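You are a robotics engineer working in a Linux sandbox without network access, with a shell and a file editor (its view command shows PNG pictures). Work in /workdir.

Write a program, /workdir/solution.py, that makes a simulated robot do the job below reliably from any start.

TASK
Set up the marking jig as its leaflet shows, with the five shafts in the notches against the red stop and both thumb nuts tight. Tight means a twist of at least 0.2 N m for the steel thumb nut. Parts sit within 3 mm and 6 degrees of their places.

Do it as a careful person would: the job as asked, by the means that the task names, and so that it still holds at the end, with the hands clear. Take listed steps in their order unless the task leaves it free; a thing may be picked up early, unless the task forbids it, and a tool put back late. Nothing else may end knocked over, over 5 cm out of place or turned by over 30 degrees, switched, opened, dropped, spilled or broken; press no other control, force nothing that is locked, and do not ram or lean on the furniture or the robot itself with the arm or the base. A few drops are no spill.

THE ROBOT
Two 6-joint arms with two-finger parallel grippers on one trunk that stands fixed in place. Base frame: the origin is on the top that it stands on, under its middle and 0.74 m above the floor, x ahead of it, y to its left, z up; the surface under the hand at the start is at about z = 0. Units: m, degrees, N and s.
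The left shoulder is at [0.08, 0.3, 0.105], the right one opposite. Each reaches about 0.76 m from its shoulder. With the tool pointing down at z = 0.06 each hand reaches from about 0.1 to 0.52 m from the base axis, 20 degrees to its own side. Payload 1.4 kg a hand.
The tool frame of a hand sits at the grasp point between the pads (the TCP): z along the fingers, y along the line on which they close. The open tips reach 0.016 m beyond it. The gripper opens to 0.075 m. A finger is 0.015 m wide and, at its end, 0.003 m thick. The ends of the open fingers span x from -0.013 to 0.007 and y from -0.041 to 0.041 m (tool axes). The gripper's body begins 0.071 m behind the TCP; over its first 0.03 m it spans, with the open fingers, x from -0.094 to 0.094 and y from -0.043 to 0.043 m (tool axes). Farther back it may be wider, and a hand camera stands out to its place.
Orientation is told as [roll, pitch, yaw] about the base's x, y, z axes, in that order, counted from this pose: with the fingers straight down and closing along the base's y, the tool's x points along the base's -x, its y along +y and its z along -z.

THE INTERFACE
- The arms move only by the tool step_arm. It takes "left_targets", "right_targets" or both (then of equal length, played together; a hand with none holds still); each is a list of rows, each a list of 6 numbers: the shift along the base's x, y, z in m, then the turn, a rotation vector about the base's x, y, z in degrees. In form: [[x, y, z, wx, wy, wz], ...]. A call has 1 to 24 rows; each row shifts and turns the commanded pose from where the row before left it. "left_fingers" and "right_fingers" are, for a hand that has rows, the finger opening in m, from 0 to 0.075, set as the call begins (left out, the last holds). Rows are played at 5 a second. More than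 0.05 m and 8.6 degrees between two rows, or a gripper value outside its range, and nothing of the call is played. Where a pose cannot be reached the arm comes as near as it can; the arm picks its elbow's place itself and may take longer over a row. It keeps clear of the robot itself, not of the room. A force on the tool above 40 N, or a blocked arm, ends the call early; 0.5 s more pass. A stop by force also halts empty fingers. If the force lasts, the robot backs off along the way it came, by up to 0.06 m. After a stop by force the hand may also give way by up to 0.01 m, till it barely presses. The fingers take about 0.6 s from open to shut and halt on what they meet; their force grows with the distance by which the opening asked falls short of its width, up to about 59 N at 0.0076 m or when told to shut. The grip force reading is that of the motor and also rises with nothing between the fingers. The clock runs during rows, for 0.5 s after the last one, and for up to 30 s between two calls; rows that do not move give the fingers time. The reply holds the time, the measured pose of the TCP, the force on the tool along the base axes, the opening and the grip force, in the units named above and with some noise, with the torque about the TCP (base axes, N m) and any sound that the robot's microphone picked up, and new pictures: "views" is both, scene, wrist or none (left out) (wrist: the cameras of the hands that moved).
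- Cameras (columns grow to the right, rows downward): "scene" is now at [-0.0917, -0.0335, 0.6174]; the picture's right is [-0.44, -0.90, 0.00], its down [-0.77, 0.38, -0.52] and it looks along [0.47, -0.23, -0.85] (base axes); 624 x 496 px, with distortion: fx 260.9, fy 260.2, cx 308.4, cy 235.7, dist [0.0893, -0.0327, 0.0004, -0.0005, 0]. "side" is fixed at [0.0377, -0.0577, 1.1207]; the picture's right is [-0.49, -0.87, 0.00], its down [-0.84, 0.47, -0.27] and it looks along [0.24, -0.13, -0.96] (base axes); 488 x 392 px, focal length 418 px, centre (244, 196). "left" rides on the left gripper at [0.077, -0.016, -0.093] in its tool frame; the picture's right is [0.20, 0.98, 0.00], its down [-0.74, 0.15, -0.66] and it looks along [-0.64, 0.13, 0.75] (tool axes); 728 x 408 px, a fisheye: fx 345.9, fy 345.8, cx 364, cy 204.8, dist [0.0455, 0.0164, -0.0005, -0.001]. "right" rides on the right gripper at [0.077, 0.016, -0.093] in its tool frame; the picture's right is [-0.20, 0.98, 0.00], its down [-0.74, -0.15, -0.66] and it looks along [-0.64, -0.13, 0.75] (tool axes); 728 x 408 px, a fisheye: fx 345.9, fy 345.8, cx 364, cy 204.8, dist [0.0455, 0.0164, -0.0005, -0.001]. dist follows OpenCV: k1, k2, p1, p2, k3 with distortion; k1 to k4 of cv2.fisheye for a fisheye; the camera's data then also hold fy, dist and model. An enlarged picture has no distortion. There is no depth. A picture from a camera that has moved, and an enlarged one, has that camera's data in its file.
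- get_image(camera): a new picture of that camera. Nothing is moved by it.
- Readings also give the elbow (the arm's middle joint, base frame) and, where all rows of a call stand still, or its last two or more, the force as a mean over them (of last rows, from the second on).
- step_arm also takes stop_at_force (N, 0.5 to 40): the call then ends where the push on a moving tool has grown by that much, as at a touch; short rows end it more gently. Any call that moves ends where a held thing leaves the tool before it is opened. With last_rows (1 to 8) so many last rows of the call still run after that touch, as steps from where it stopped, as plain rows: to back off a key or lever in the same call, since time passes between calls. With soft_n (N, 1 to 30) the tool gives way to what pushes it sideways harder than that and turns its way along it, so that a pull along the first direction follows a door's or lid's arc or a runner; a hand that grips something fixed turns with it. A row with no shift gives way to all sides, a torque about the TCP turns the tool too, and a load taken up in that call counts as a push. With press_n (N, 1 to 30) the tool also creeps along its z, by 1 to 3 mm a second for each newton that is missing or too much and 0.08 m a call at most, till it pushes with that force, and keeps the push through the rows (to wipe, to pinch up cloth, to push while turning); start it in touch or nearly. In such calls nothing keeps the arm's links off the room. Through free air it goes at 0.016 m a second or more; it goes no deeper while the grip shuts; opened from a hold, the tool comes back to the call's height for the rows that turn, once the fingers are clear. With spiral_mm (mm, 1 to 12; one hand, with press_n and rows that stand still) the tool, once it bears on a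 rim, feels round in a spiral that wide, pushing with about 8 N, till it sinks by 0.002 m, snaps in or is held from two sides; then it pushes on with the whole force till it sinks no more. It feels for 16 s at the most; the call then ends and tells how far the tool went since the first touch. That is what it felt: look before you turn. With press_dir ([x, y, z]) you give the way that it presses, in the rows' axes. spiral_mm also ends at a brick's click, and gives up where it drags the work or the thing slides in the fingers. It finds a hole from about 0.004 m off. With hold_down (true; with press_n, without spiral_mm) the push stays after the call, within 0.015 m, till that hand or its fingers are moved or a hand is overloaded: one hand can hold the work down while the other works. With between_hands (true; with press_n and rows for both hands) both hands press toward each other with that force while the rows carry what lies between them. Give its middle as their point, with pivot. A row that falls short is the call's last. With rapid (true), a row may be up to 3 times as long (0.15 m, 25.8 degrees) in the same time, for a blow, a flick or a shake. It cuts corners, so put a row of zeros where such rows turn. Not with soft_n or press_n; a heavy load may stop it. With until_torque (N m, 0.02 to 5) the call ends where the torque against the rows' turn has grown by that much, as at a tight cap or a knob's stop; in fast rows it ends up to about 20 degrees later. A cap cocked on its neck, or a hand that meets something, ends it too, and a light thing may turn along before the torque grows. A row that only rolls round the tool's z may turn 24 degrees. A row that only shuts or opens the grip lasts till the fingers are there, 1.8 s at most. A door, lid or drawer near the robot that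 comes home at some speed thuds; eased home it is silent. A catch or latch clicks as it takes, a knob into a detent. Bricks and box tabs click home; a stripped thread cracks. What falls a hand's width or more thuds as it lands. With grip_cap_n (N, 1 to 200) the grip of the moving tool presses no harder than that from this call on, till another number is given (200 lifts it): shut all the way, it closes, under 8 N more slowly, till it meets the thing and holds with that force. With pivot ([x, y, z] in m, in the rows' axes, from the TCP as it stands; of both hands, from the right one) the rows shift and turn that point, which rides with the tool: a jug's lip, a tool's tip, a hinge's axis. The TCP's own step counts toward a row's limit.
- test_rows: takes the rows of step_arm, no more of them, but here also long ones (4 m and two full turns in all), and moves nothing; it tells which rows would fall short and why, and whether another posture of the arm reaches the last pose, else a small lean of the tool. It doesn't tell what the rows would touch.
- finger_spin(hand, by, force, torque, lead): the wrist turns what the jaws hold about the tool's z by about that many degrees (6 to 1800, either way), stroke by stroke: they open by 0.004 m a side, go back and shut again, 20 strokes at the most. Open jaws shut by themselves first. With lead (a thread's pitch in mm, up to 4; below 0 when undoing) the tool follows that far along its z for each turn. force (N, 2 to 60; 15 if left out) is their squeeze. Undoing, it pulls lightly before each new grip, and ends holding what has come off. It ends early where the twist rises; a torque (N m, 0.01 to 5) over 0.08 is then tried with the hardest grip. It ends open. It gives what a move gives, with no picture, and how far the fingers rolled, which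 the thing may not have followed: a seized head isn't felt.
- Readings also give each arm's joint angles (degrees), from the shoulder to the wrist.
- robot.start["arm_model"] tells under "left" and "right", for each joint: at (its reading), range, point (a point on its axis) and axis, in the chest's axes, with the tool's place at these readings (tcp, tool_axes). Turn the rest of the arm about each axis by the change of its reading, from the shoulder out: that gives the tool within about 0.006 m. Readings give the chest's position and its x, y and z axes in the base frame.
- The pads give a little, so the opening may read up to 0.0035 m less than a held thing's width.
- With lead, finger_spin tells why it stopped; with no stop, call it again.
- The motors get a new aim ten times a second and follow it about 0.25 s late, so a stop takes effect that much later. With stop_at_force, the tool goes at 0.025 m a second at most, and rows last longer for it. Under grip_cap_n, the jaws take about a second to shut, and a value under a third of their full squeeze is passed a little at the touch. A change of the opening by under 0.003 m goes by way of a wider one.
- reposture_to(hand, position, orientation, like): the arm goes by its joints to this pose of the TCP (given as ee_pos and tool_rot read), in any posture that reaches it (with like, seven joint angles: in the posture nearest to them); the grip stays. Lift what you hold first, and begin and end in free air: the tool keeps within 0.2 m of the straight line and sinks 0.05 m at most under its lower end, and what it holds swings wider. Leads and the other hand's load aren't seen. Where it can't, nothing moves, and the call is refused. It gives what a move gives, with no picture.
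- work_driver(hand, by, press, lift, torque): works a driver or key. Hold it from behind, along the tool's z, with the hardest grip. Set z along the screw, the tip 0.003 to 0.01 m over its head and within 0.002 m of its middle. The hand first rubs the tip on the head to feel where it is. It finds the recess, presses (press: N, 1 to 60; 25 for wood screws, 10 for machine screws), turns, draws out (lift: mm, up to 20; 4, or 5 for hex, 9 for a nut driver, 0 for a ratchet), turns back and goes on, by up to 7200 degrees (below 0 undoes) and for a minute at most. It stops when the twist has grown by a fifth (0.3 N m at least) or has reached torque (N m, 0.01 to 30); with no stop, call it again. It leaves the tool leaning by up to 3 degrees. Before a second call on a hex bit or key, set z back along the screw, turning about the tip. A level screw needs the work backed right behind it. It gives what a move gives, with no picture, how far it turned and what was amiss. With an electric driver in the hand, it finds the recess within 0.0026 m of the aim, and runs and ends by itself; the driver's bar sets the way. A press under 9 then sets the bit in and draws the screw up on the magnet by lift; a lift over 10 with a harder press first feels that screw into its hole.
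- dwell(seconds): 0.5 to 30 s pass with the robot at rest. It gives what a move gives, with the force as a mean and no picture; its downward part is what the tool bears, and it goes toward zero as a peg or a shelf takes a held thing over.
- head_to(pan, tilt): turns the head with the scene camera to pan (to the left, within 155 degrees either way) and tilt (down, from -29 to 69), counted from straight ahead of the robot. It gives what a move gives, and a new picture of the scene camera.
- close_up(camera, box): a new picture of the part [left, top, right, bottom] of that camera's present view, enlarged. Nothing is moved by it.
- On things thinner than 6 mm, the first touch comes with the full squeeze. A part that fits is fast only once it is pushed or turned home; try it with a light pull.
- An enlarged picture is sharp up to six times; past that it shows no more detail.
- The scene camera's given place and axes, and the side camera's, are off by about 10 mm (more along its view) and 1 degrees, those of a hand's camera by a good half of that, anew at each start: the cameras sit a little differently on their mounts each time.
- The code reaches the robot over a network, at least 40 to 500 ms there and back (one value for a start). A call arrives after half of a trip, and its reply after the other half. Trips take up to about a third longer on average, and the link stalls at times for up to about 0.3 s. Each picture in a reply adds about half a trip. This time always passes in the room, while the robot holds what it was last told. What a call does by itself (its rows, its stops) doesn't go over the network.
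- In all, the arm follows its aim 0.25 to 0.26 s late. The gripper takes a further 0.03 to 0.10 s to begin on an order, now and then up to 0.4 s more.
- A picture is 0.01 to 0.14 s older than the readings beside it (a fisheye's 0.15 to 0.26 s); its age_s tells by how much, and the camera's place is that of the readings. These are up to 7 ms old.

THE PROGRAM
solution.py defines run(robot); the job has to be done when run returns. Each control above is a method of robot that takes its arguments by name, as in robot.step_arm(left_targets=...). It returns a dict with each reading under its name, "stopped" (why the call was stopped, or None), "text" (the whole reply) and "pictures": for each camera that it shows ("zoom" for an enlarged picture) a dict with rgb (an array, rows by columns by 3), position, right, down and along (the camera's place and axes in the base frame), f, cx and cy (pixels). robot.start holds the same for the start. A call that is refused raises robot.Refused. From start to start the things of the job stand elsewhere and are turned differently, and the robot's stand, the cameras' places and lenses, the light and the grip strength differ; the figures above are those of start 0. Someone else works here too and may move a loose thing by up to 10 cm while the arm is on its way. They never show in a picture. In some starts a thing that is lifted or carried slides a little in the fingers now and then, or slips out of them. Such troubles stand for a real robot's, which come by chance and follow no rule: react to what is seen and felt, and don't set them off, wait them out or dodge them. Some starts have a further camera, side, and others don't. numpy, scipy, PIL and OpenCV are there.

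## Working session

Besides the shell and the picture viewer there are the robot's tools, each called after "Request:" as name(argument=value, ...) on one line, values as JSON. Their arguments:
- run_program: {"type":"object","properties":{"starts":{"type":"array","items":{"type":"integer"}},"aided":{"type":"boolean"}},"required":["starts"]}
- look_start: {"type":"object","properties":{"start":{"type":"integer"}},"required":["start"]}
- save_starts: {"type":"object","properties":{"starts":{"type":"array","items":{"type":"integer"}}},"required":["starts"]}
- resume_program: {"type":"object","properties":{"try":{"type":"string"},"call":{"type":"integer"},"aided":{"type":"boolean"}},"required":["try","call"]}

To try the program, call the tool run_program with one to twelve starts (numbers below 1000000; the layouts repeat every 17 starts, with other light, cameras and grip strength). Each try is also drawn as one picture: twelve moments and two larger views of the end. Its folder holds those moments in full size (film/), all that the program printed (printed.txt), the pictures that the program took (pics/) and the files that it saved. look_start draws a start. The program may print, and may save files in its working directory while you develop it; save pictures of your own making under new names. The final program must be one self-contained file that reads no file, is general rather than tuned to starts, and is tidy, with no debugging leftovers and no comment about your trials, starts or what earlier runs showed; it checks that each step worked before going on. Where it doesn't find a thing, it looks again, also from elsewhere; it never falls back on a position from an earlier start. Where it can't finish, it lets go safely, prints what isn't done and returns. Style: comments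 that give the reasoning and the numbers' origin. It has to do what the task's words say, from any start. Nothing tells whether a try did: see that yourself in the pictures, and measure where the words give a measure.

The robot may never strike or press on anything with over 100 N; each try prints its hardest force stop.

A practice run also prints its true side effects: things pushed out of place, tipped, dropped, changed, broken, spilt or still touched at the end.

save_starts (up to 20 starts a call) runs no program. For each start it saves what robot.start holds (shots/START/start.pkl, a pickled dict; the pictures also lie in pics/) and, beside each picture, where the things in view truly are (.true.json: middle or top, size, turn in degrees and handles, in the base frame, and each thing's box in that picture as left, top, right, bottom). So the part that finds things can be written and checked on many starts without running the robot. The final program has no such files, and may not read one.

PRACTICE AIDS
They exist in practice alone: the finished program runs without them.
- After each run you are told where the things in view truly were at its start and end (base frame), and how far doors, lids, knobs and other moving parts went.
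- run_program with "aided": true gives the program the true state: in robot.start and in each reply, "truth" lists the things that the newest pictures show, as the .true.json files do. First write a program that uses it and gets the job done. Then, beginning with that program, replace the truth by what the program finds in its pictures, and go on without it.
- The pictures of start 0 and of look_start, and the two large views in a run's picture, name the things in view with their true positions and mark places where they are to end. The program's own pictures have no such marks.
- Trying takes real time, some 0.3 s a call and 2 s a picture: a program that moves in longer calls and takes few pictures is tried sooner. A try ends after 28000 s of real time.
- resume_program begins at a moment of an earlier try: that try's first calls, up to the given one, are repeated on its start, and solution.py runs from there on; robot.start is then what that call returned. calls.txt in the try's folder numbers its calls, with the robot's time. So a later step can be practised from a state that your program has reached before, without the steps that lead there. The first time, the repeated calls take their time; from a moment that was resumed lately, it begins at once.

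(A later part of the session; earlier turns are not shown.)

View /workdir/v/a.png

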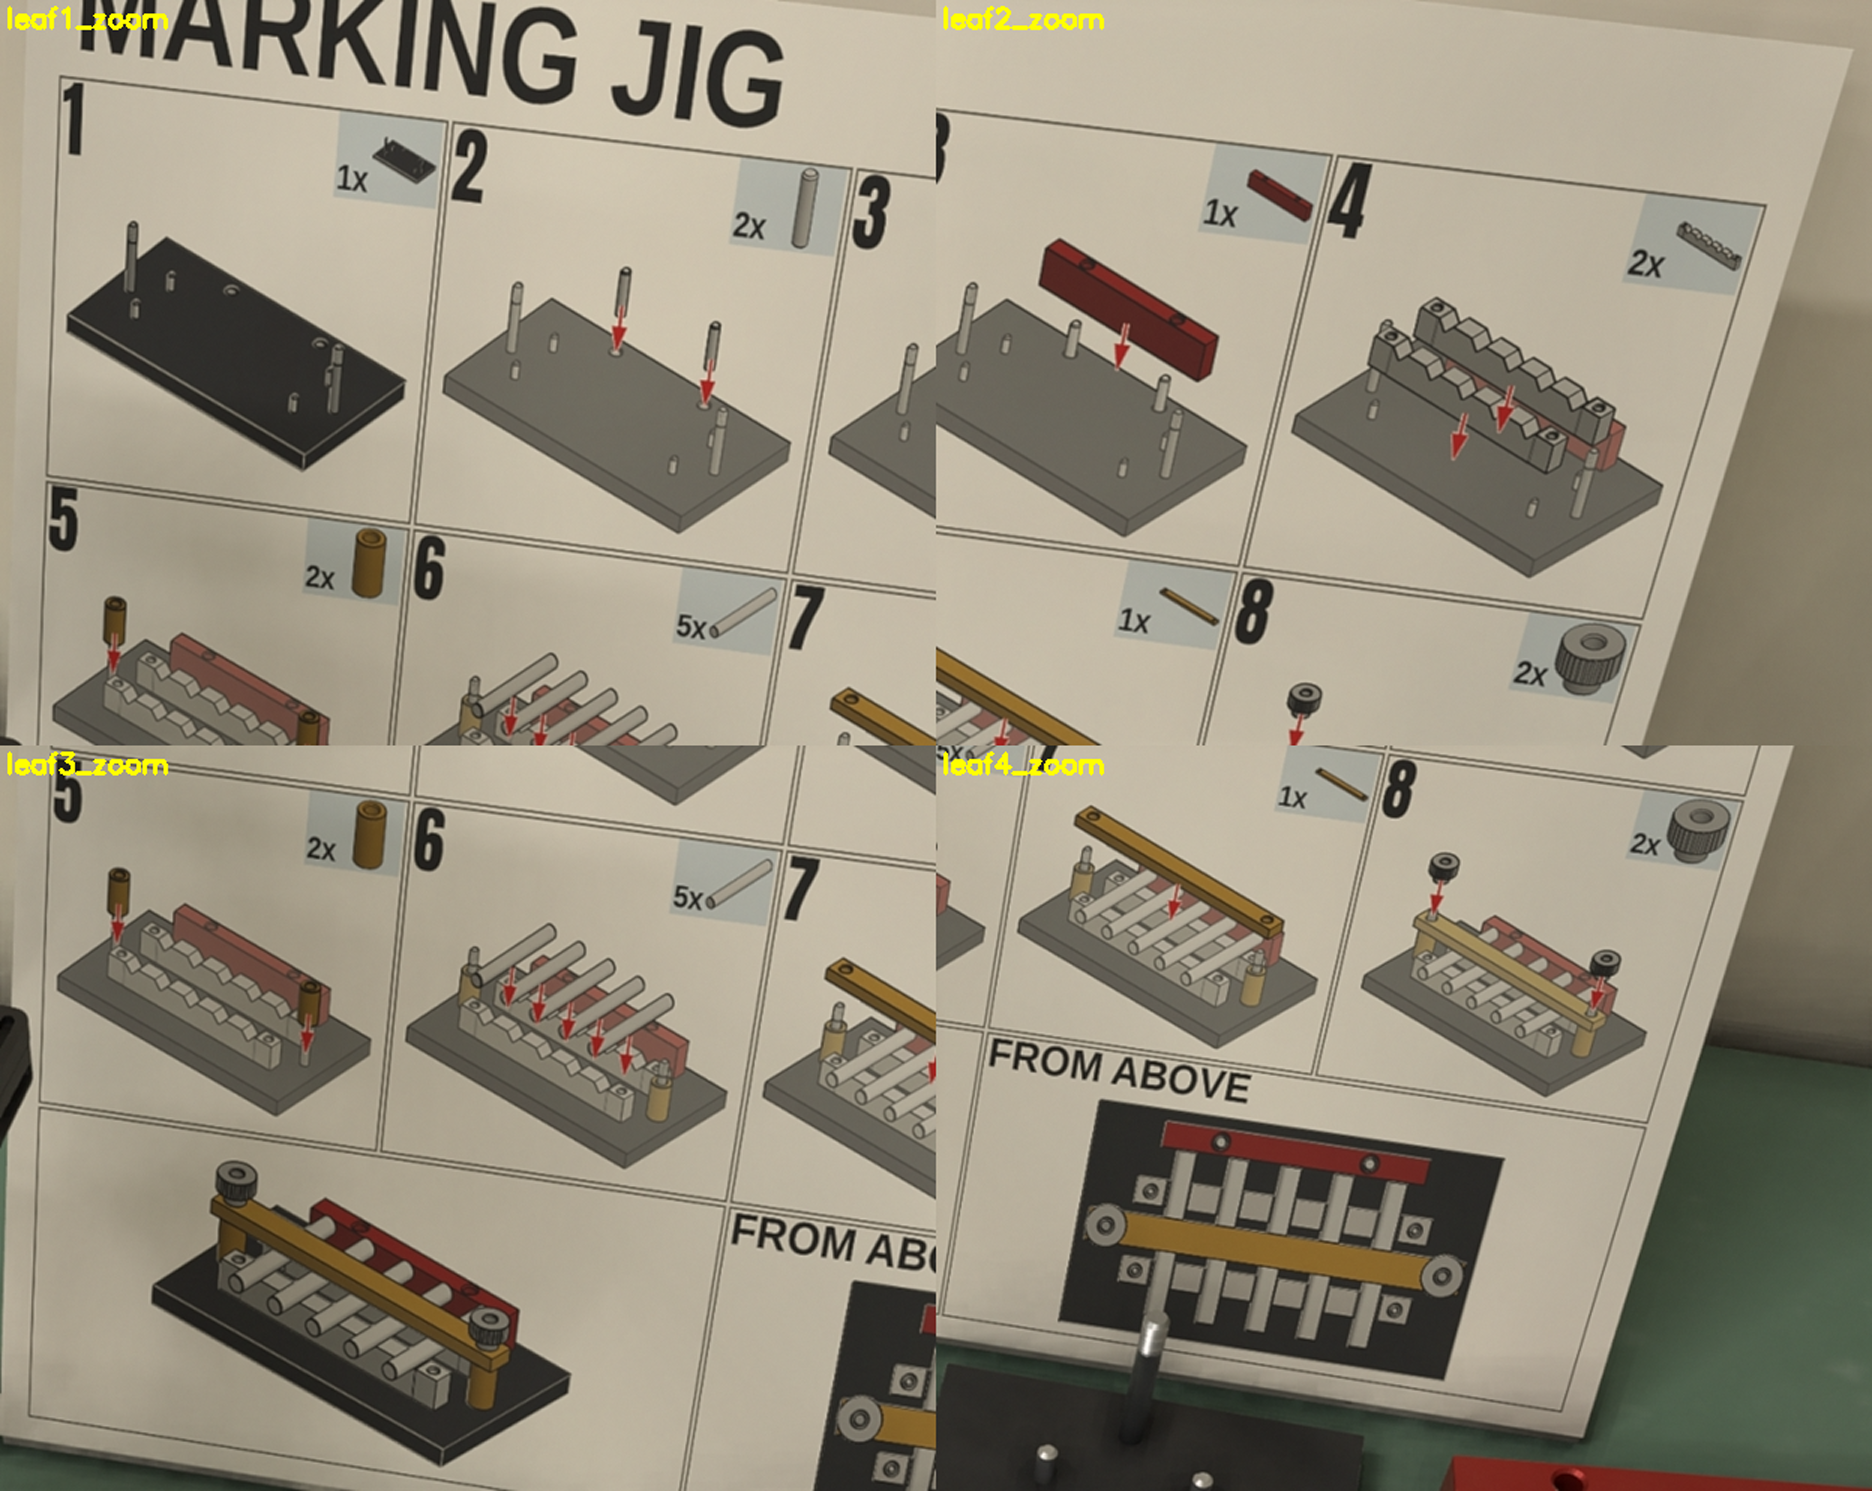

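View /workdir/v/b.png

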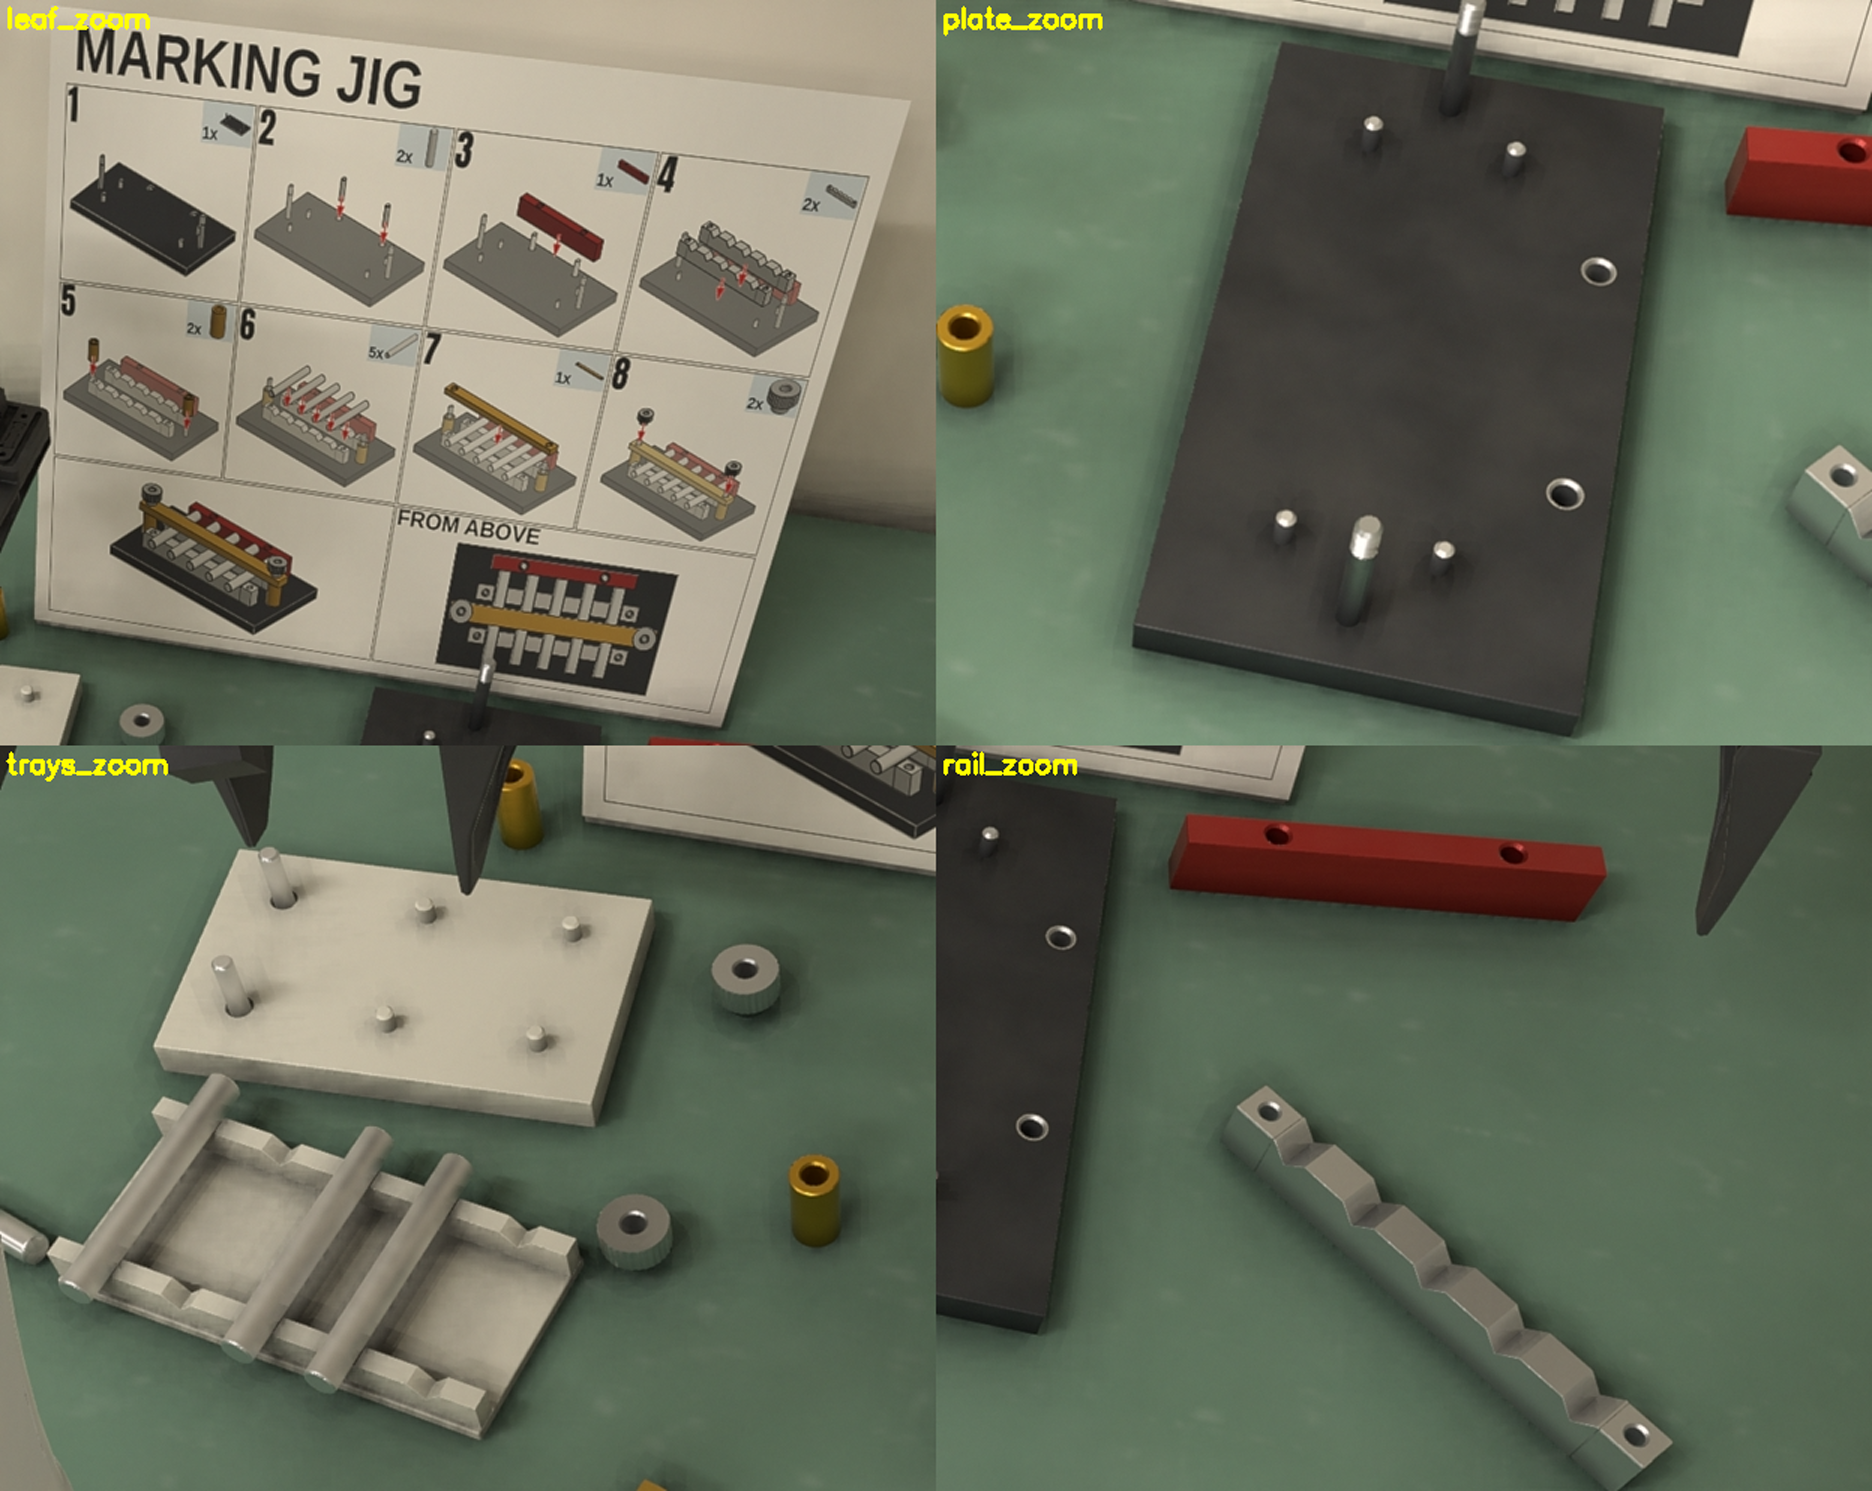

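```bash
cd /workdir; cat > kin.py <<'E'
import numpy as np
from scipy.spatial.transform import Rotation as Rot
DOWN=np.diag([-1.,1,-1])
def rv(v): return Rot.from_rotvec(v).as_matrix()
def tool_R(rpy): return Rot.from_euler('xyz',rpy,degrees=True).as_matrix()@DOWN
def T(R,p):
    M=np.eye(4); M[:3,:3]=R; M[:3,3]=p; return M
J=[0,1,3,4,5,6]
class Kin:
    def __init__(s,m,chest=(0,0,0.105)):
        s.at=np.radians(m['at'])[J]; s.rng=np.radians(m['range'])[J]
        s.pt=np.array(m['point'])[J]+chest; s.ax=np.array(m['axis'])[J]; s.ax/=np.linalg.norm(s.ax,axis=1)[:,None]
        A=np.array(m['tool_axes']).T; u,_,v=np.linalg.svd(A)
        s.T0=T(u@v,np.array(m['tcp'])+chest)
    def fk(s,q,full=False):
        M=np.eye(4); P=[];A=[]
        for i in range(6):
            P.append(M[:3,:3]@s.pt[i]+M[:3,3]); A.append(M[:3,:3]@s.ax[i])
            R=rv(s.ax[i]*(q[i]-s.at[i])); M=M@T(R,s.pt[i]-R@s.pt[i])
        M=M@s.T0
        return (M,np.array(P),np.array(A)) if full else M
    def ik(s,G,q=None):
        q=s.at.copy() if q is None else q.copy()
        for it in range(100):
            M,P,A=s.fk(q,True)
            e=np.r_[G[:3,3]-M[:3,3],0.2*Rot.from_matrix(G[:3,:3]@M[:3,:3].T).as_rotvec()]
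            if np.linalg.norm(e)<1e-5: break
            Jm=np.vstack([np.cross(A,M[:3,3]-P).T,0.2*A.T])
            dq=Jm.T@np.linalg.solve(Jm@Jm.T+1e-5*np.eye(6),e)
            dq*=min(1,0.3/np.abs(dq).max()); q=np.clip(q+dq,s.rng[:,0],s.rng[:,1])
        return q,np.linalg.norm(e)
E
python3 - <<'E'
import pickle,numpy as np
from kin import *
d=pickle.load(open('shots/0/start.pkl','rb'))
for side in ['left','right']:
  k=Kin(d['arm_model'][side])
  q=np.radians([0,0,90,0,90,0]); M,P,A=k.fk(q,True)
  print(side);print(P.round(4));print(A.round(3));print(M.round(4))
for s in range(0,17,4):
  d=pickle.load(open(f'shots/{s}/start.pkl','rb')); k=Kin(d['arm_model']['right']); M,P,A=k.fk(q,True); print(s,P.round(4).tolist(),M[:3,3].round(4), d['chest position'],d['head pan, tilt'])
for tilt in [-60,-45,-30,-15,0,10,20,30,45,60]:
  for z in [0.02,0.06,0.1,0.15,0.2]:
    ok=[]
    for r in np.arange(0.0,0.75,0.02):
        G=T(tool_R([0,-tilt,0]),[0.06+r,-0.3,z]); q,e=k.ik(G)
        if e<1e-3: ok.append(r)
    print(tilt,z,(round(min(ok),2),round(max(ok),2),len(ok)) if ok else None,end=' | ')
  print()
E
```

```text
left
[[0.06   0.3    0.0641]
 [0.08   0.3    0.105 ]
 [0.08   0.3    0.369 ]
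 [0.3249 0.3    0.429 ]
 [0.399  0.3    0.4686]
 [0.4342 0.3    0.429 ]]
[[ 0.  0. -1.]
 [-0.  1.  0.]
 [-0.  1.  0.]
 [-0.  1. -0.]
 [ 0. -0.  1.]
 [-1. -0.  0.]]
[[-1.000e-04 -1.000e-04  1.000e+00  5.653e-01]
 [-1.000e-04  1.000e+00  1.000e-04  3.000e-01]
 [-1.000e+00 -1.000e-04 -1.000e-04  3.851e-01]
 [ 0.000e+00  0.000e+00  0.000e+00  1.000e+00]]
right
[[ 0.06   -0.3     0.0641]
 [ 0.08   -0.3     0.105 ]
 [ 0.08   -0.3     0.369 ]
 [ 0.325  -0.2999  0.4291]
 [ 0.399  -0.3     0.4685]
 [ 0.4343 -0.3     0.4291]]
[[ 0.  0.  1.]
 [-0.  1.  0.]
 [-0.  1.  0.]
 [-0.  1.  0.]
 [ 0. -0. -1.]
 [ 1. -0.  0.]]
[[ 1.000e-04  0.000e+00  1.000e+00  5.652e-01]
 [ 1.000e-04  1.000e+00 -0.000e+00 -3.000e-01]
 [-1.000e+00  1.000e-04  1.000e-04  3.850e-01]
 [ 0.000e+00  0.000e+00  0.000e+00  1.000e+00]]
0 [[0.06, -0.3, 0.0641], [0.08, -0.3, 0.105], [0.08, -0.3, 0.369], [0.325, -0.2999, 0.4291], [0.399, -0.3, 0.4685], [0.4343, -0.3, 0.4291]] [ 0.5652 -0.3     0.385 ] [0.0, -0.0002, 0.105] [-26.1, 58.6]
4 [[0.06, -0.3, 0.0641], [0.08, -0.3, 0.105], [0.08, -0.3, 0.369], [0.325, -0.3, 0.4291], [0.3991, -0.3, 0.4686], [0.4344, -0.3, 0.429]] [ 0.5654 -0.3     0.385 ] [0.0001, -0.0001, 0.1049] [11.2, 63.3]
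8 [[0.06, -0.3, 0.0641], [0.08, -0.3, 0.105], [0.0799, -0.3, 0.369], [0.3249, -0.3, 0.4291], [0.399, -0.3001, 0.4686], [0.4343, -0.3001, 0.4291]] [ 0.5653 -0.3     0.385 ] [-0.0, -0.0, 0.1049] [-34.2, 50.0]
12 [[0.06, -0.3, 0.0641], [0.08, -0.2999, 0.105], [0.08, -0.3, 0.369], [0.325, -0.2999, 0.429], [0.399, -0.3, 0.4684], [0.4343, -0.3, 0.429]] [ 0.5653 -0.3     0.3849] [-0.0001, 0.0001, 0.105] [10.6, 56.8]
16 [[0.06, -0.3, 0.0641], [0.08, -0.2999, 0.105], [0.08, -0.3, 0.369], [0.325, -0.3, 0.429], [0.399, -0.2999, 0.4685], [0.4343, -0.3, 0.429]] [ 0.5653 -0.3     0.3851] [0.0, -0.0001, 0.1052] [8.2, 62.3]
-60 0.02 (np.float64(0.0), np.float64(0.14), 8) | -60 0.06 (np.float64(0.0), np.float64(0.08), 5) | -60 0.1 None | -60 0.15 None | -60 0.2 None | 
-45 0.02 (np.float64(0.0), np.float64(0.2), 11) | -45 0.06 (np.float64(0.0), np.float64(0.14), 8) | -45 0.1 None | -45 0.15 None | -45 0.2 None | 
-30 0.02 (np.float64(0.0), np.float64(0.28), 15) | -30 0.06 (np.float64(0.0), np.float64(0.24), 13) | -30 0.1 (np.float64(0.06), np.float64(0.14), 5) | -30 0.15 None | -30 0.2 None | 
-15 0.02 (np.float64(0.0), np.float64(0.38), 20) | -15 0.06 (np.float64(0.0), np.float64(0.34), 18) | -15 0.1 (np.float64(0.04), np.float64(0.28), 13) | -15 0.15 None | -15 0.2 None | 
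0 0.02 (np.float64(0.0), np.float64(0.46), 24) | 0 0.06 (np.float64(0.02), np.float64(0.44), 22) | 0 0.1 (np.float64(0.04), np.float64(0.4), 19) | 0 0.15 (np.float64(0.1), np.float64(0.34), 13) | 0 0.2 None | 
10 0.02 (np.float64(0.0), np.float64(0.5), 26) | 10 0.06 (np.float64(0.02), np.float64(0.48), 24) | 10 0.1 (np.float64(0.04), np.float64(0.46), 22) | 10 0.15 (np.float64(0.08), np.float64(0.42), 18) | 10 0.2 (np.float64(0.16), np.float64(0.34), 10) | 
20 0.02 (np.float64(0.02), np.float64(0.54), 27) | 20 0.06 (np.float64(0.02), np.float64(0.52), 26) | 20 0.1 (np.float64(0.04), np.float64(0.52), 25) | 20 0.15 (np.float64(0.06), np.float64(0.48), 22) | 20 0.2 (np.float64(0.12), np.float64(0.44), 17) | 
30 0.02 (np.float64(0.06), np.float64(0.58), 27) | 30 0.06 (np.float64(0.04), np.float64(0.58), 28) | 30 0.1 (np.float64(0.04), np.float64(0.56), 27) | 30 0.15 (np.float64(0.06), np.float64(0.54), 25) | 30 0.2 (np.float64(0.08), np.float64(0.5), 22) | 
45 0.02 (np.float64(0.14), np.float64(0.66), 27) | 45 0.06 (np.float64(0.1), np.float64(0.64), 28) | 45 0.1 (np.float64(0.08), np.float64(0.62), 28) | 45 0.15 (np.float64(0.04), np.float64(0.6), 29) | 45 0.2 (np.float64(0.06), np.float64(0.58), 27) | 
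60 0.02 (np.float64(0.26), np.float64(0.7), 23) | 60 0.06 (np.float64(0.18), np.float64(0.7), 27) | 60 0.1 (np.float64(0.16), np.float64(0.7), 28) | 60 0.15 (np.float64(0.12), np.float64(0.68), 29) | 60 0.2 (np.float64(0.04), np.float64(0.64), 31) | 
```

```bash
cd /workdir; cat > dev.py <<'E'
import numpy as np, cv2, pickle, time
from kin import *
class D:
    def __init__(s,robot):
        s.r=robot; s.last=robot.start; s.log=[]; s.kin={h:Kin(robot.start['arm_model'][h]) for h in ('left','right')}
    def call(s,name,**k):
        r=getattr(s.r,name)(**k)
        if 'left_ee_pos' in r: s.last=r
        s.log.append((name,k,{**s.last,'pictures':r.get('pictures',{}),'text':r.get('text'),'truth':r.get('truth')}))
        return r
    def pose(s,h): return T(tool_R(s.last[h+'_tool_rot']),s.last[h+'_ee_pos'])
    def rows(s,d,w,v=0.03,wv=6,still=2):
        n=int(max(1,np.ceil(np.linalg.norm(d)/v),np.ceil(np.linalg.norm(w)/wv)))
        return [list(map(float,np.r_[d,w]/n))]*n+[[0.]*6]*still
    def rel(s,h,d,w=(0,0,0),v=0.03,wv=6,still=2,**k):
        rows=s.rows(np.array(d,float),np.array(w,float),v,wv,still)
        while rows:
            r=s.call('step_arm',**{h+'_targets':rows[:24]},**k); rows=rows[24:]
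            if r['stopped']: print('STOP',r['stopped']); break
        return r
    def go(s,h,p,rpy,**k):
        M=s.pose(h); R=tool_R(rpy) if np.ndim(rpy)==1 else rpy
        return s.rel(h,np.array(p)-M[:3,3],np.degrees(Rot.from_matrix(R@M[:3,:3].T).as_rotvec()),**k)
    def show(s,h,tag=''):
        l=s.last; print(tag,l['clock'],l[h+'_ee_pos'],l[h+'_tool_rot'],'F',l[h+'_ft_force'],l[h+'_ft_torque'],'w',l[h+'_grip_width'],l[h+'_finger_force'],l[h+'_joint angles'])
    def dump(s): pickle.dump(s.log,open('log.pkl','wb'))
E
cat > solution.py <<'E'
import sys; sys.path.insert(0,'/workdir')
from dev import *
def run(robot):
    d=D(robot); h='right'; t=time.time()
    d.show(h)
    r=d.rel(h,[0,0,0]); d.show(h,'still'); print(r['text'])
    d.go(h,[0.31,-0.26,0.13],[0,0,0],views='wrist'); d.show(h,'go'); print(time.time()-t)
    for ax in range(3):
        for sg in (1,-1):
            for i in range(6):
                v=np.zeros(3); v[ax]=0.001*sg
                d.rel(h,v,still=1); d.show(h,f'{ax} {sg}')
    print(time.time()-t)
    for p,rpy in [([0.31,-0.26,0.10],[0,0,0]),([0.31,-0.26,0.10],[0,0,60]),([0.31,-0.26,0.10],[0,0,100]),([0.31,-0.26,0.10],[0,0,-60]),([0.31,-0.26,0.10],[0,0,-100]),([0.33,-0.26,0.15],[0,-20,0]),([0.36,-0.26,0.12],[0,-30,0]),([0.33,-0.26,0.12],[25,-10,0]),([0.33,-0.26,0.12],[-25,-10,0]),([0.25,-0.26,0.12],[0,0,0])]:
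        d.go(h,p,rpy,views='wrist'); d.show(h,f'{p} {rpy}')
    print(time.time()-t)
    d.go(h,[0.3,-0.1,0.13],[0,0,0]); d.go('left',[0.3,0.15,0.13],[0,0,-90]);
    r=d.call('head_to',pan=0,tilt=55)
    d.call('close_up',camera='scene',box=[290,120,430,230])
    d.call('close_up',camera='scene',box=[180,120,320,230])
    d.go('left',[0.3,0.08,0.2],[-50,0,-90+0],views='wrist') if 0 else None
    for w in (0.075,0.05,0.026,0.012,0.0):
        d.rel(h,[0,0,0],still=4,views='wrist',right_fingers=w); d.show(h,f'w {w}')
    d.call('close_up',camera='right',box=[264,130,464,290])
    d.call('close_up',camera='right',box=[0,0,728,408])
    print(time.time()-t)
    d.dump()
E
```

```text
(no output)
```

Request:
run_program(starts=[0])

```text
start 0: the program ran to its end; ended at 90 s after 61 calls; force stops 0; side effects: none; picture: runs/003_start0/film.png
truly, at the start (base frame, m): jig plate middle [0.31, -0.259, 0.033], turned 85.0 degrees; locating dowel middle [0.392, 0.063, 0.021], turned -90.0 degrees; brass sleeve middle [0.2, -0.19, 0.016], turned -47.0 degrees; notched rail middle [0.176, -0.466, 0.011], turned -101.0 degrees; locating dowel middle [0.448, 0.063, 0.021], turned -90.0 degrees; brass sleeve middle [0.423, -0.124, 0.016], turned 50.0 degrees; notched rail middle [0.325, -0.51, 0.011], turned -111.0 degrees; red stop middle [0.402, -0.536, 0.014], turned -83.0 degrees; clamp bar middle [0.422, -0.271, 0.006], turned -88.0 degrees; steel shaft middle [0.369, 0.157, 0.006], turned 67.0 degrees; steel shaft middle [0.286, 0.032, 0.02], turned -94.0 degrees; steel shaft middle [0.136, 0.019, 0.006], turned -18.0 degrees; steel shaft middle [0.282, -0.032, 0.02], turned -94.0 degrees; steel shaft middle [0.153, -0.124, 0.006], turned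 58.0 degrees; steel thumb nut middle [0.368, -0.097, 0.01], turned 133.0 degrees; steel thumb nut middle [0.451, -0.009, 0.024], turned 157.0 degrees
truly, at the end (base frame, m): jig plate middle [0.31, -0.259, 0.033], turned 85.0 degrees; locating dowel middle [0.392, 0.063, 0.021], turned -90.0 degrees; brass sleeve middle [0.2, -0.19, 0.016], turned -47.0 degrees; notched rail middle [0.176, -0.466, 0.011], turned -101.0 degrees; locating dowel middle [0.448, 0.063, 0.021], turned -90.0 degrees; brass sleeve middle [0.423, -0.124, 0.016], turned 50.0 degrees; notched rail middle [0.325, -0.51, 0.011], turned -111.0 degrees; red stop middle [0.402, -0.536, 0.014], turned -83.0 degrees; clamp bar middle [0.422, -0.271, 0.006], turned -88.0 degrees; steel shaft middle [0.369, 0.157, 0.006], turned 67.0 degrees; steel shaft middle [0.286, 0.032, 0.02], turned -94.0 degrees; steel shaft middle [0.136, 0.019, 0.006], turned -18.0 degrees; steel shaft middle [0.282, -0.032, 0.02], turned -94.0 degrees; steel shaft middle [0.153, -0.124, 0.006], turned 58.0 degrees; steel thumb nut middle [0.368, -0.097, 0.01], turned 133.0 degrees; steel thumb nut middle [0.451, -0.009, 0.024], turned 157.0 degrees
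1] [0, 0, 0] 42.5 [0.31, -0.2602, 0.1002] [0.2, 0.0, -0.1] F [-0.1, 0.2, 0.4] [-0.01, 0.02, -0.01] w 0.075 0.1 [7.6, 5.5, 0.0, 104.4, 70.0, 89.9, 7.7]
[0.31, -0.26, 0.1] [0, 0, 60] 45.8 [0.3097, -0.261, 0.098] [-0.3, -0.2, 59.7] F [1.5, 0.2, -0.1] [-0.01, 0.02, -0.02] w 0.075 0.0 [15.8, 2.4, 0.0, 108.3, 69.0, 90.1, -43.8]
[0.31, -0.26, 0.1] [0, 0, 100] 48.4 [0.3111, -0.2595, 0.1004] [-0.4, 0.0, 100.0] F [0.4, 0.7, 0.4] [0.0, 0.01, 0.0] w 0.075 0.1 [19.0, -3.2, 0.0, 113.3, 69.5, 90.0, -81.0]
[0.31, -0.26, 0.1] [0, 0, -60] 55.7 [0.3116, -0.2598, 0.099] [0.1, 0.0, -59.2] F [0.9, 0.1, 0.4] [0.02, 0.02, -0.02] w 0.075 0.1 [0.5, 0.7, 0.0, 109.8, 69.4, 90.0, 59.7]
[0.31, -0.26, 0.1] [0, 0, -100] 58.3 [0.3103, -0.2603, 0.1007] [0.1, 0.0, -100.1] F [-0.2, -0.2, 0.0] [0.02, -0.01, -0.01] w 0.075 0.0 [-0.8, -6.3, 0.0, 116.1, 70.1, 90.0, 99.3]
[0.33, -0.26, 0.15] [0, -20, 0] 62.8 [0.3293, -0.2601, 0.1501] [0.0, -19.7, -0.6] F [0.6, -0.9, 1.5] [0.01, 0.02, -0.02] w 0.075 0.2 [9.0, -8.2, 0.0, 106.3, 62.5, 93.2, 9.0]
[0.36, -0.26, 0.12] [0, -30, 0] 64.3 [0.3615, -0.2579, 0.1212] [0.6, -29.8, 0.0] F [1.4, 0.4, 0.4] [0.01, 0.03, -0.04] w 0.075 0.1 [8.9, -10.6, 0.0, 117.3, 43.7, 93.8, 7.7]
[0.33, -0.26, 0.12] [25, -10, 0] 66.7 [0.3299, -0.2624, 0.1193] [24.5, -10.6, -0.1] F [-4.8, 1.4, -1.8] [0.01, 0.02, -0.04] w 0.075 0.0 [-6.3, 1.2, 0.0, 107.0, 64.1, 64.5, -6.7]
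[0.33, -0.26, 0.12] [-25, -10, 0] 69.6 [0.3286, -0.2591, 0.121] [-24.4, -10.1, 0.0] F [-1.2, -1.6, -1.1] [0.02, -0.01, 0.0] w 0.075 0.1 [21.0, 7.4, 0.0, 99.8, 72.8, 116.3, 23.2]
[0.25, -0.26, 0.12] [0, 0, 0] 71.7 [0.2523, -0.2594, 0.1194] [-0.8, 0.0, 0.0] F [1.8, -0.3, 0.0] [-0.05, -0.01, -0.01] w 0.075 0.0 [10.3, -6.9, 0.0, 112.4, 74.7, 90.8, 10.3]
72.19634699821472
w 0.075 81.7 [0.2975, -0.1013, 0.1316] [0.7, -0.2, 0.2] F [-1.1, -1.7, -1.3] [0.02, -0.03, -0.03] w 0.075 0.1 [35.0, 15.5, 0.0, 85.4, 78.6, 89.5, 34.8]
w 0.05 83.7 [0.2973, -0.1013, 0.1319] [0.6, 0.0, 0.3] F [-1.0, -0.9, -1.1] [0.03, -0.04, -0.01] w 0.05 0.1 [35.1, 15.7, 0.0, 85.1, 78.9, 89.5, 34.8]
w 0.026 85.6 [0.2974, -0.1013, 0.1317] [0.6, 0.0, 0.2] F [-0.8, -0.7, -1.5] [0.03, -0.03, -0.04] w 0.026 0.0 [35.1, 15.7, 0.0, 85.1, 78.9, 89.5, 34.8]
w 0.012 87.5 [0.297, -0.1013, 0.1308] [0.5, 0.1, 0.2] F [0.4, -0.5, 1.1] [-0.02, 0.01, 0.02] w 0.0124 0.1 [35.1, 15.7, 0.0, 85.4, 78.7, 89.5, 34.8]
w 0.0 89.5 [0.2971, -0.1012, 0.1313] [0.5, 0.1, 0.3] F [-0.8, -1.5, -0.6] [0.0, 0.0, 0.01] w 0.0 44.9 [35.1, 15.7, 0.0, 85.3, 78.8, 89.5, 34.8]
98.8303017616272
```

```bash
cd /workdir; ls runs; cat runs/003*/printed.txt; ls runs/003*/pics
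```

```text
002_start1
003_start0
 0.0 [0.4, -0.297, 0.1168] [0.3, 1.3, -0.1] F [-0.4, 0.2, 0.0] [0.01, 0.01, 0.0] w 0.075 0.1 [0.3, 26.4, 0.0, 74.0, 80.8, 89.7, 0.5]
still 1.2 [0.4002, -0.2968, 0.1167] [0.3, 1.3, -0.1] F [0.0, 0.4, 0.5] [0.01, -0.02, 0.03] w 0.075 0.1 [0.4, 26.5, 0.0, 74.0, 80.8, 89.7, 0.5]
clock: 1.2
left_ee_pos: [0.3917, 0.2957, 0.1055]
left_tool_rot: [-0.4, 2.4, -0.1]
left_ft_force: [-0.5, -0.2, 0.0]
left_mean force: [-0.08, 0.0, -0.06]
left_ft_torque: [0.0, 0.0, 0.01]
left_grip_width: 0.075
left_finger_force: 0.1
left_joint angles: [0.5, 25.5, 0.0, 78.2, 78.8, 89.6, 0.4]
left_elbow: [0.1938, 0.2979, 0.3414]
right_ee_pos: [0.4002, -0.2968, 0.1167]
right_tool_rot: [0.3, 1.3, -0.1]
right_ft_force: [0.0, 0.4, 0.5]
right_mean force: [0.02, 0.17, -0.05]
right_ft_torque: [0.01, -0.02, 0.03]
right_grip_width: 0.075
right_finger_force: 0.1
right_joint angles: [0.4, 26.5, 0.0, 74.0, 80.8, 89.7, 0.5]
right_elbow: [0.199, -0.2985, 0.3392]
right joints allow a turn about the tool's z of: [120.0, -120.0]
chest position: [0.0, -0.0002, 0.105]
chest axes: [[1.0, 0.0, 0.0], [0.0, 1.0, 0.0], [0.0, 0.0, 1.0]]
head pan, tilt: [-26.1, 58.6]
go 3.1 [0.3092, -0.2585, 0.1299] [0.1, 0.8, 0.1] F [1.5, 0.1, 0.6] [0.03, 0.05, 0.03] w 0.075 0.0 [7.9, 5.9, 0.0, 97.4, 77.4, 89.8, 7.8]
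3.838874578475952
0 1 4.2 [0.3092, -0.259, 0.1297] [0.1, 0.8, 0.0] F [-0.2, 0.2, 0.3] [0.04, 0.08, 0.01] w 0.075 0.0 [7.8, 5.9, 0.0, 97.5, 77.4, 89.8, 7.8]
0 1 5.3 [0.3094, -0.2592, 0.1295] [0.1, 0.8, 0.0] F [-0.4, 0.2, -0.2] [0.06, 0.05, 0.0] w 0.075 0.0 [7.8, 5.9, 0.0, 97.5, 77.4, 89.8, 7.8]
0 1 6.3 [0.3095, -0.2595, 0.1294] [0.1, 0.8, 0.0] F [-0.4, -0.7, -0.3] [0.02, 0.04, -0.01] w 0.075 0.1 [7.8, 5.9, 0.0, 97.5, 77.4, 89.8, 7.8]
0 1 7.4 [0.3104, -0.2594, 0.1302] [0.1, 0.6, 0.0] F [-1.1, -0.3, -0.4] [0.01, 0.01, 0.0] w 0.075 0.0 [7.7, 6.0, 0.0, 97.2, 77.4, 89.8, 7.8]
0 1 8.4 [0.3104, -0.2594, 0.1302] [0.1, 0.6, 0.0] F [-0.3, -0.1, -0.2] [0.01, 0.06, -0.02] w 0.075 0.1 [7.7, 6.0, 0.0, 97.2, 77.4, 89.8, 7.8]
0 1 9.5 [0.3126, -0.2592, 0.1296] [0.1, 0.5, 0.0] F [-1.3, 1.3, -0.4] [0.0, 0.05, 0.0] w 0.075 0.0 [7.7, 6.3, 0.0, 97.0, 77.2, 89.8, 7.8]
0 -1 10.6 [0.3126, -0.2592, 0.1298] [0.1, 0.5, 0.0] F [0.1, -0.3, -0.5] [0.0, 0.05, -0.03] w 0.075 0.1 [7.7, 6.3, 0.0, 97.0, 77.2, 89.8, 7.8]
0 -1 11.6 [0.3119, -0.2594, 0.1297] [0.1, 0.5, 0.0] F [1.8, 0.4, 0.4] [0.02, 0.04, -0.01] w 0.075 0.1 [7.7, 6.2, 0.0, 97.1, 77.2, 89.8, 7.8]
0 -1 12.7 [0.3118, -0.2591, 0.1296] [0.1, 0.5, 0.0] F [0.7, -0.4, 0.2] [0.03, 0.04, 0.01] w 0.075 0.1 [7.8, 6.2, 0.0, 97.1, 77.2, 89.8, 7.8]
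0 -1 13.7 [0.3109, -0.259, 0.1304] [0.1, 0.4, 0.0] F [2.1, 1.0, 0.2] [0.04, 0.07, -0.02] w 0.075 0.1 [7.8, 5.9, 0.0, 97.2, 77.3, 89.8, 7.8]
0 -1 14.8 [0.3095, -0.2591, 0.1296] [0.1, 0.5, 0.0] F [1.4, 0.7, 0.4] [0.03, 0.07, -0.01] w 0.075 0.1 [7.8, 5.7, 0.0, 97.7, 77.1, 89.8, 7.8]
0 -1 15.8 [0.3089, -0.2596, 0.1304] [0.1, 0.4, 0.0] F [1.3, 0.5, 1.0] [0.03, 0.01, 0.02] w 0.075 0.0 [7.8, 5.4, 0.0, 97.8, 77.2, 89.8, 7.8]
1 1 16.9 [0.3086, -0.2592, 0.1299] [0.1, 0.5, 0.1] F [0.7, 0.5, 0.5] [0.03, 0.02, 0.02] w 0.075 0.2 [7.9, 5.4, 0.0, 97.9, 77.1, 89.8, 7.8]
1 1 17.9 [0.3084, -0.258, 0.1297] [0.1, 0.5, 0.1] F [0.5, -0.4, 0.2] [0.04, 0.04, 0.03] w 0.075 0.0 [8.1, 5.4, 0.0, 97.9, 77.1, 89.8, 8.0]
1 1 18.9 [0.3084, -0.2576, 0.1296] [0.1, 0.5, 0.1] F [-0.9, -0.3, -1.0] [0.04, 0.02, 0.01] w 0.075 0.0 [8.2, 5.4, 0.0, 97.9, 77.1, 89.8, 8.1]
1 1 20.0 [0.3085, -0.2565, 0.1296] [0.1, 0.4, 0.1] F [-0.7, 0.5, 0.4] [0.01, 0.04, 0.04] w 0.075 0.0 [8.4, 5.5, 0.0, 97.9, 77.0, 89.8, 8.3]
1 1 21.1 [0.3082, -0.2547, 0.1295] [0.1, 0.3, 0.1] F [0.2, -1.2, 1.1] [0.03, 0.02, 0.07] w 0.075 0.1 [8.7, 5.4, 0.0, 97.9, 77.0, 89.8, 8.6]
1 1 22.1 [0.3083, -0.2532, 0.1294] [0.2, 0.3, 0.2] F [-1.0, -0.5, 0.5] [0.02, 0.07, 0.06] w 0.075 0.1 [9.0, 5.5, 0.0, 97.9, 76.9, 89.8, 8.8]
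1 -1 23.2 [0.3085, -0.2542, 0.1295] [0.1, 0.3, 0.1] F [-0.5, 0.7, 0.5] [0.03, 0.01, -0.01] w 0.075 0.1 [8.8, 5.5, 0.0, 97.9, 76.9, 89.8, 8.7]
1 -1 24.2 [0.3086, -0.2548, 0.1297] [0.1, 0.3, 0.0] F [0.3, 0.3, 0.2] [0.01, 0.04, -0.05] w 0.075 0.1 [8.7, 5.4, 0.0, 97.9, 76.9, 89.8, 8.7]
1 -1 25.3 [0.3087, -0.2553, 0.1298] [0.1, 0.3, 0.0] F [0.4, 0.0, 0.4] [-0.02, 0.01, -0.03] w 0.075 0.0 [8.6, 5.4, 0.0, 97.9, 76.9, 89.8, 8.6]
1 -1 26.3 [0.3088, -0.2566, 0.1295] [0.1, 0.3, -0.1] F [1.1, -0.3, 1.2] [0.01, 0.01, -0.04] w 0.075 0.2 [8.3, 5.4, 0.0, 97.9, 77.0, 89.8, 8.4]
1 -1 27.4 [0.3089, -0.2576, 0.1297] [0.1, 0.3, -0.1] F [0.5, -0.3, -0.3] [0.0, 0.0, -0.03] w 0.075 0.1 [8.1, 5.4, 0.0, 97.9, 76.9, 89.8, 8.2]
1 -1 28.4 [0.3089, -0.2576, 0.1297] [0.1, 0.3, -0.1] F [-0.5, 0.0, 0.2] [0.0, 0.04, -0.01] w 0.075 0.1 [8.1, 5.4, 0.0, 97.9, 76.9, 89.8, 8.2]
2 1 29.5 [0.3088, -0.2579, 0.1298] [0.1, 0.4, -0.1] F [0.4, -0.2, -0.3] [0.02, 0.02, 0.02] w 0.075 0.0 [8.1, 5.4, 0.0, 97.9, 77.0, 89.8, 8.2]
2 1 30.5 [0.3092, -0.2584, 0.1301] [0.1, 0.3, -0.1] F [-0.2, 0.5, -1.3] [0.02, -0.03, -0.02] w 0.075 0.0 [8.0, 5.4, 0.0, 97.8, 77.0, 89.8, 8.1]
2 1 31.6 [0.3093, -0.2583, 0.1311] [0.1, 0.2, -0.1] F [0.4, 0.6, -1.3] [0.06, -0.02, -0.04] w 0.075 0.1 [8.0, 5.4, 0.0, 97.5, 77.2, 89.8, 8.1]
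2 1 32.6 [0.3096, -0.2591, 0.132] [0.1, 0.2, -0.1] F [-1.7, 0.6, -0.3] [0.04, -0.04, -0.01] w 0.075 0.1 [7.8, 5.4, 0.0, 97.3, 77.4, 89.8, 8.0]
2 1 33.7 [0.31, -0.259, 0.1336] [0.1, 0.1, -0.1] F [3.5, 0.5, 0.9] [0.03, -0.05, -0.08] w 0.075 0.2 [7.8, 5.4, 0.0, 97.0, 77.7, 89.8, 8.0]
2 1 34.7 [0.31, -0.2589, 0.1336] [0.1, 0.1, -0.1] F [0.2, 0.2, -0.4] [0.0, 0.02, -0.04] w 0.075 0.1 [7.8, 5.4, 0.0, 97.0, 77.7, 89.8, 8.0]
2 -1 35.8 [0.3109, -0.2595, 0.1341] [0.2, -0.1, -0.1] F [-0.3, 1.0, -0.3] [0.03, -0.01, -0.01] w 0.075 0.2 [7.7, 5.4, 0.0, 96.8, 77.6, 89.8, 7.8]
2 -1 36.8 [0.3103, -0.2593, 0.1337] [0.2, 0.0, -0.1] F [2.1, 0.9, 0.2] [0.02, 0.04, -0.01] w 0.075 0.0 [7.8, 5.4, 0.0, 96.9, 77.6, 89.8, 7.9]
2 -1 37.9 [0.3104, -0.2595, 0.1336] [0.2, 0.0, -0.1] F [1.2, 0.5, 0.8] [0.0, 0.0, -0.01] w 0.075 0.1 [7.7, 5.4, 0.0, 96.9, 77.6, 89.8, 7.8]
2 -1 38.9 [0.3096, -0.2598, 0.1329] [0.1, 0.2, -0.1] F [0.6, 0.5, 0.2] [0.04, 0.03, -0.06] w 0.075 0.1 [7.7, 5.4, 0.0, 97.2, 77.6, 89.8, 7.8]
2 -1 40.0 [0.3092, -0.2593, 0.1318] [0.1, 0.3, 0.0] F [0.2, 1.0, -0.3] [0.0, 0.04, -0.02] w 0.075 0.0 [7.8, 5.4, 0.0, 97.4, 77.4, 89.8, 7.9]
2 -1 41.0 [0.3091, -0.2594, 0.131] [0.1, 0.3, -0.1] F [-0.3, -0.8, 0.8] [0.01, 0.03, -0.01] w 0.075 0.1 [7.8, 5.4, 0.0, 97.6, 77.3, 89.8, 7.8]
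34.586020708084106
[0.31, -0.26, 0.1] [0, 0, 0] 42.5 [0.31, -0.2602, 0.1002] [0.2, 0.0, -0.1] F [-0.1, 0.2, 0.4] [-0.01, 0.02, -0.01] w 0.075 0.1 [7.6, 5.5, 0.0, 104.4, 70.0, 89.9, 7.7]
[0.31, -0.26, 0.1] [0, 0, 60] 45.8 [0.3097, -0.261, 0.098] [-0.3, -0.2, 59.7] F [1.5, 0.2, -0.1] [-0.01, 0.02, -0.02] w 0.075 0.0 [15.8, 2.4, 0.0, 108.3, 69.0, 90.1, -43.8]
[0.31, -0.26, 0.1] [0, 0, 100] 48.4 [0.3111, -0.2595, 0.1004] [-0.4, 0.0, 100.0] F [0.4, 0.7, 0.4] [0.0, 0.01, 0.0] w 0.075 0.1 [19.0, -3.2, 0.0, 113.3, 69.5, 90.0, -81.0]
[0.31, -0.26, 0.1] [0, 0, -60] 55.7 [0.3116, -0.2598, 0.099] [0.1, 0.0, -59.2] F [0.9, 0.1, 0.4] [0.02, 0.02, -0.02] w 0.075 0.1 [0.5, 0.7, 0.0, 109.8, 69.4, 90.0, 59.7]
[0.31, -0.26, 0.1] [0, 0, -100] 58.3 [0.3103, -0.2603, 0.1007] [0.1, 0.0, -100.1] F [-0.2, -0.2, 0.0] [0.02, -0.01, -0.01] w 0.075 0.0 [-0.8, -6.3, 0.0, 116.1, 70.1, 90.0, 99.3]
[0.33, -0.26, 0.15] [0, -20, 0] 62.8 [0.3293, -0.2601, 0.1501] [0.0, -19.7, -0.6] F [0.6, -0.9, 1.5] [0.01, 0.02, -0.02] w 0.075 0.2 [9.0, -8.2, 0.0, 106.3, 62.5, 93.2, 9.0]
[0.36, -0.26, 0.12] [0, -30, 0] 64.3 [0.3615, -0.2579, 0.1212] [0.6, -29.8, 0.0] F [1.4, 0.4, 0.4] [0.01, 0.03, -0.04] w 0.075 0.1 [8.9, -10.6, 0.0, 117.3, 43.7, 93.8, 7.7]
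[0.33, -0.26, 0.12] [25, -10, 0] 66.7 [0.3299, -0.2624, 0.1193] [24.5, -10.6, -0.1] F [-4.8, 1.4, -1.8] [0.01, 0.02, -0.04] w 0.075 0.0 [-6.3, 1.2, 0.0, 107.0, 64.1, 64.5, -6.7]
[0.33, -0.26, 0.12] [-25, -10, 0] 69.6 [0.3286, -0.2591, 0.121] [-24.4, -10.1, 0.0] F [-1.2, -1.6, -1.1] [0.02, -0.01, 0.0] w 0.075 0.1 [21.0, 7.4, 0.0, 99.8, 72.8, 116.3, 23.2]
[0.25, -0.26, 0.12] [0, 0, 0] 71.7 [0.2523, -0.2594, 0.1194] [-0.8, 0.0, 0.0] F [1.8, -0.3, 0.0] [-0.05, -0.01, -0.01] w 0.075 0.0 [10.3, -6.9, 0.0, 112.4, 74.7, 90.8, 10.3]
72.19634699821472
w 0.075 81.7 [0.2975, -0.1013, 0.1316] [0.7, -0.2, 0.2] F [-1.1, -1.7, -1.3] [0.02, -0.03, -0.03] w 0.075 0.1 [35.0, 15.5, 0.0, 85.4, 78.6, 89.5, 34.8]
w 0.05 83.7 [0.2973, -0.1013, 0.1319] [0.6, 0.0, 0.3] F [-1.0, -0.9, -1.1] [0.03, -0.04, -0.01] w 0.05 0.1 [35.1, 15.7, 0.0, 85.1, 78.9, 89.5, 34.8]
w 0.026 85.6 [0.2974, -0.1013, 0.1317] [0.6, 0.0, 0.2] F [-0.8, -0.7, -1.5] [0.03, -0.03, -0.04] w 0.026 0.0 [35.1, 15.7, 0.0, 85.1, 78.9, 89.5, 34.8]
w 0.012 87.5 [0.297, -0.1013, 0.1308] [0.5, 0.1, 0.2] F [0.4, -0.5, 1.1] [-0.02, 0.01, 0.02] w 0.0124 0.1 [35.1, 15.7, 0.0, 85.4, 78.7, 89.5, 34.8]
w 0.0 89.5 [0.2971, -0.1012, 0.1313] [0.5, 0.1, 0.3] F [-0.8, -1.5, -0.6] [0.0, 0.0, 0.01] w 0.0 44.9 [35.1, 15.7, 0.0, 85.3, 78.8, 89.5, 34.8]
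98.8303017616272
000_left.json
000_left.png
000_right.json
000_right.png
000_scene.json
000_scene.png
000_side.json
000_side.png
002_right.json
002_right.png
046_right.json
046_right.png
048_right.json
048_right.png
049_right.json
049_right.png
051_right.json
051_right.png
053_right.json
053_right.png
054_right.json
054_right.png
055_right.json
055_right.png
057_right.json
057_right.png
058_right.json
058_right.png
059_right.json
059_right.png
061_right.json
061_right.png
065_scene.json
065_scene.png
066_zoom.json
066_zoom.png
067_zoom.json
067_zoom.png
068_right.json
068_right.png
069_right.json
069_right.png
070_right.json
070_right.png
072_right.json
072_right.png
073_right.json
073_right.png
074_zoom.json
074_zoom.png
075_zoom.json
075_zoom.png
```

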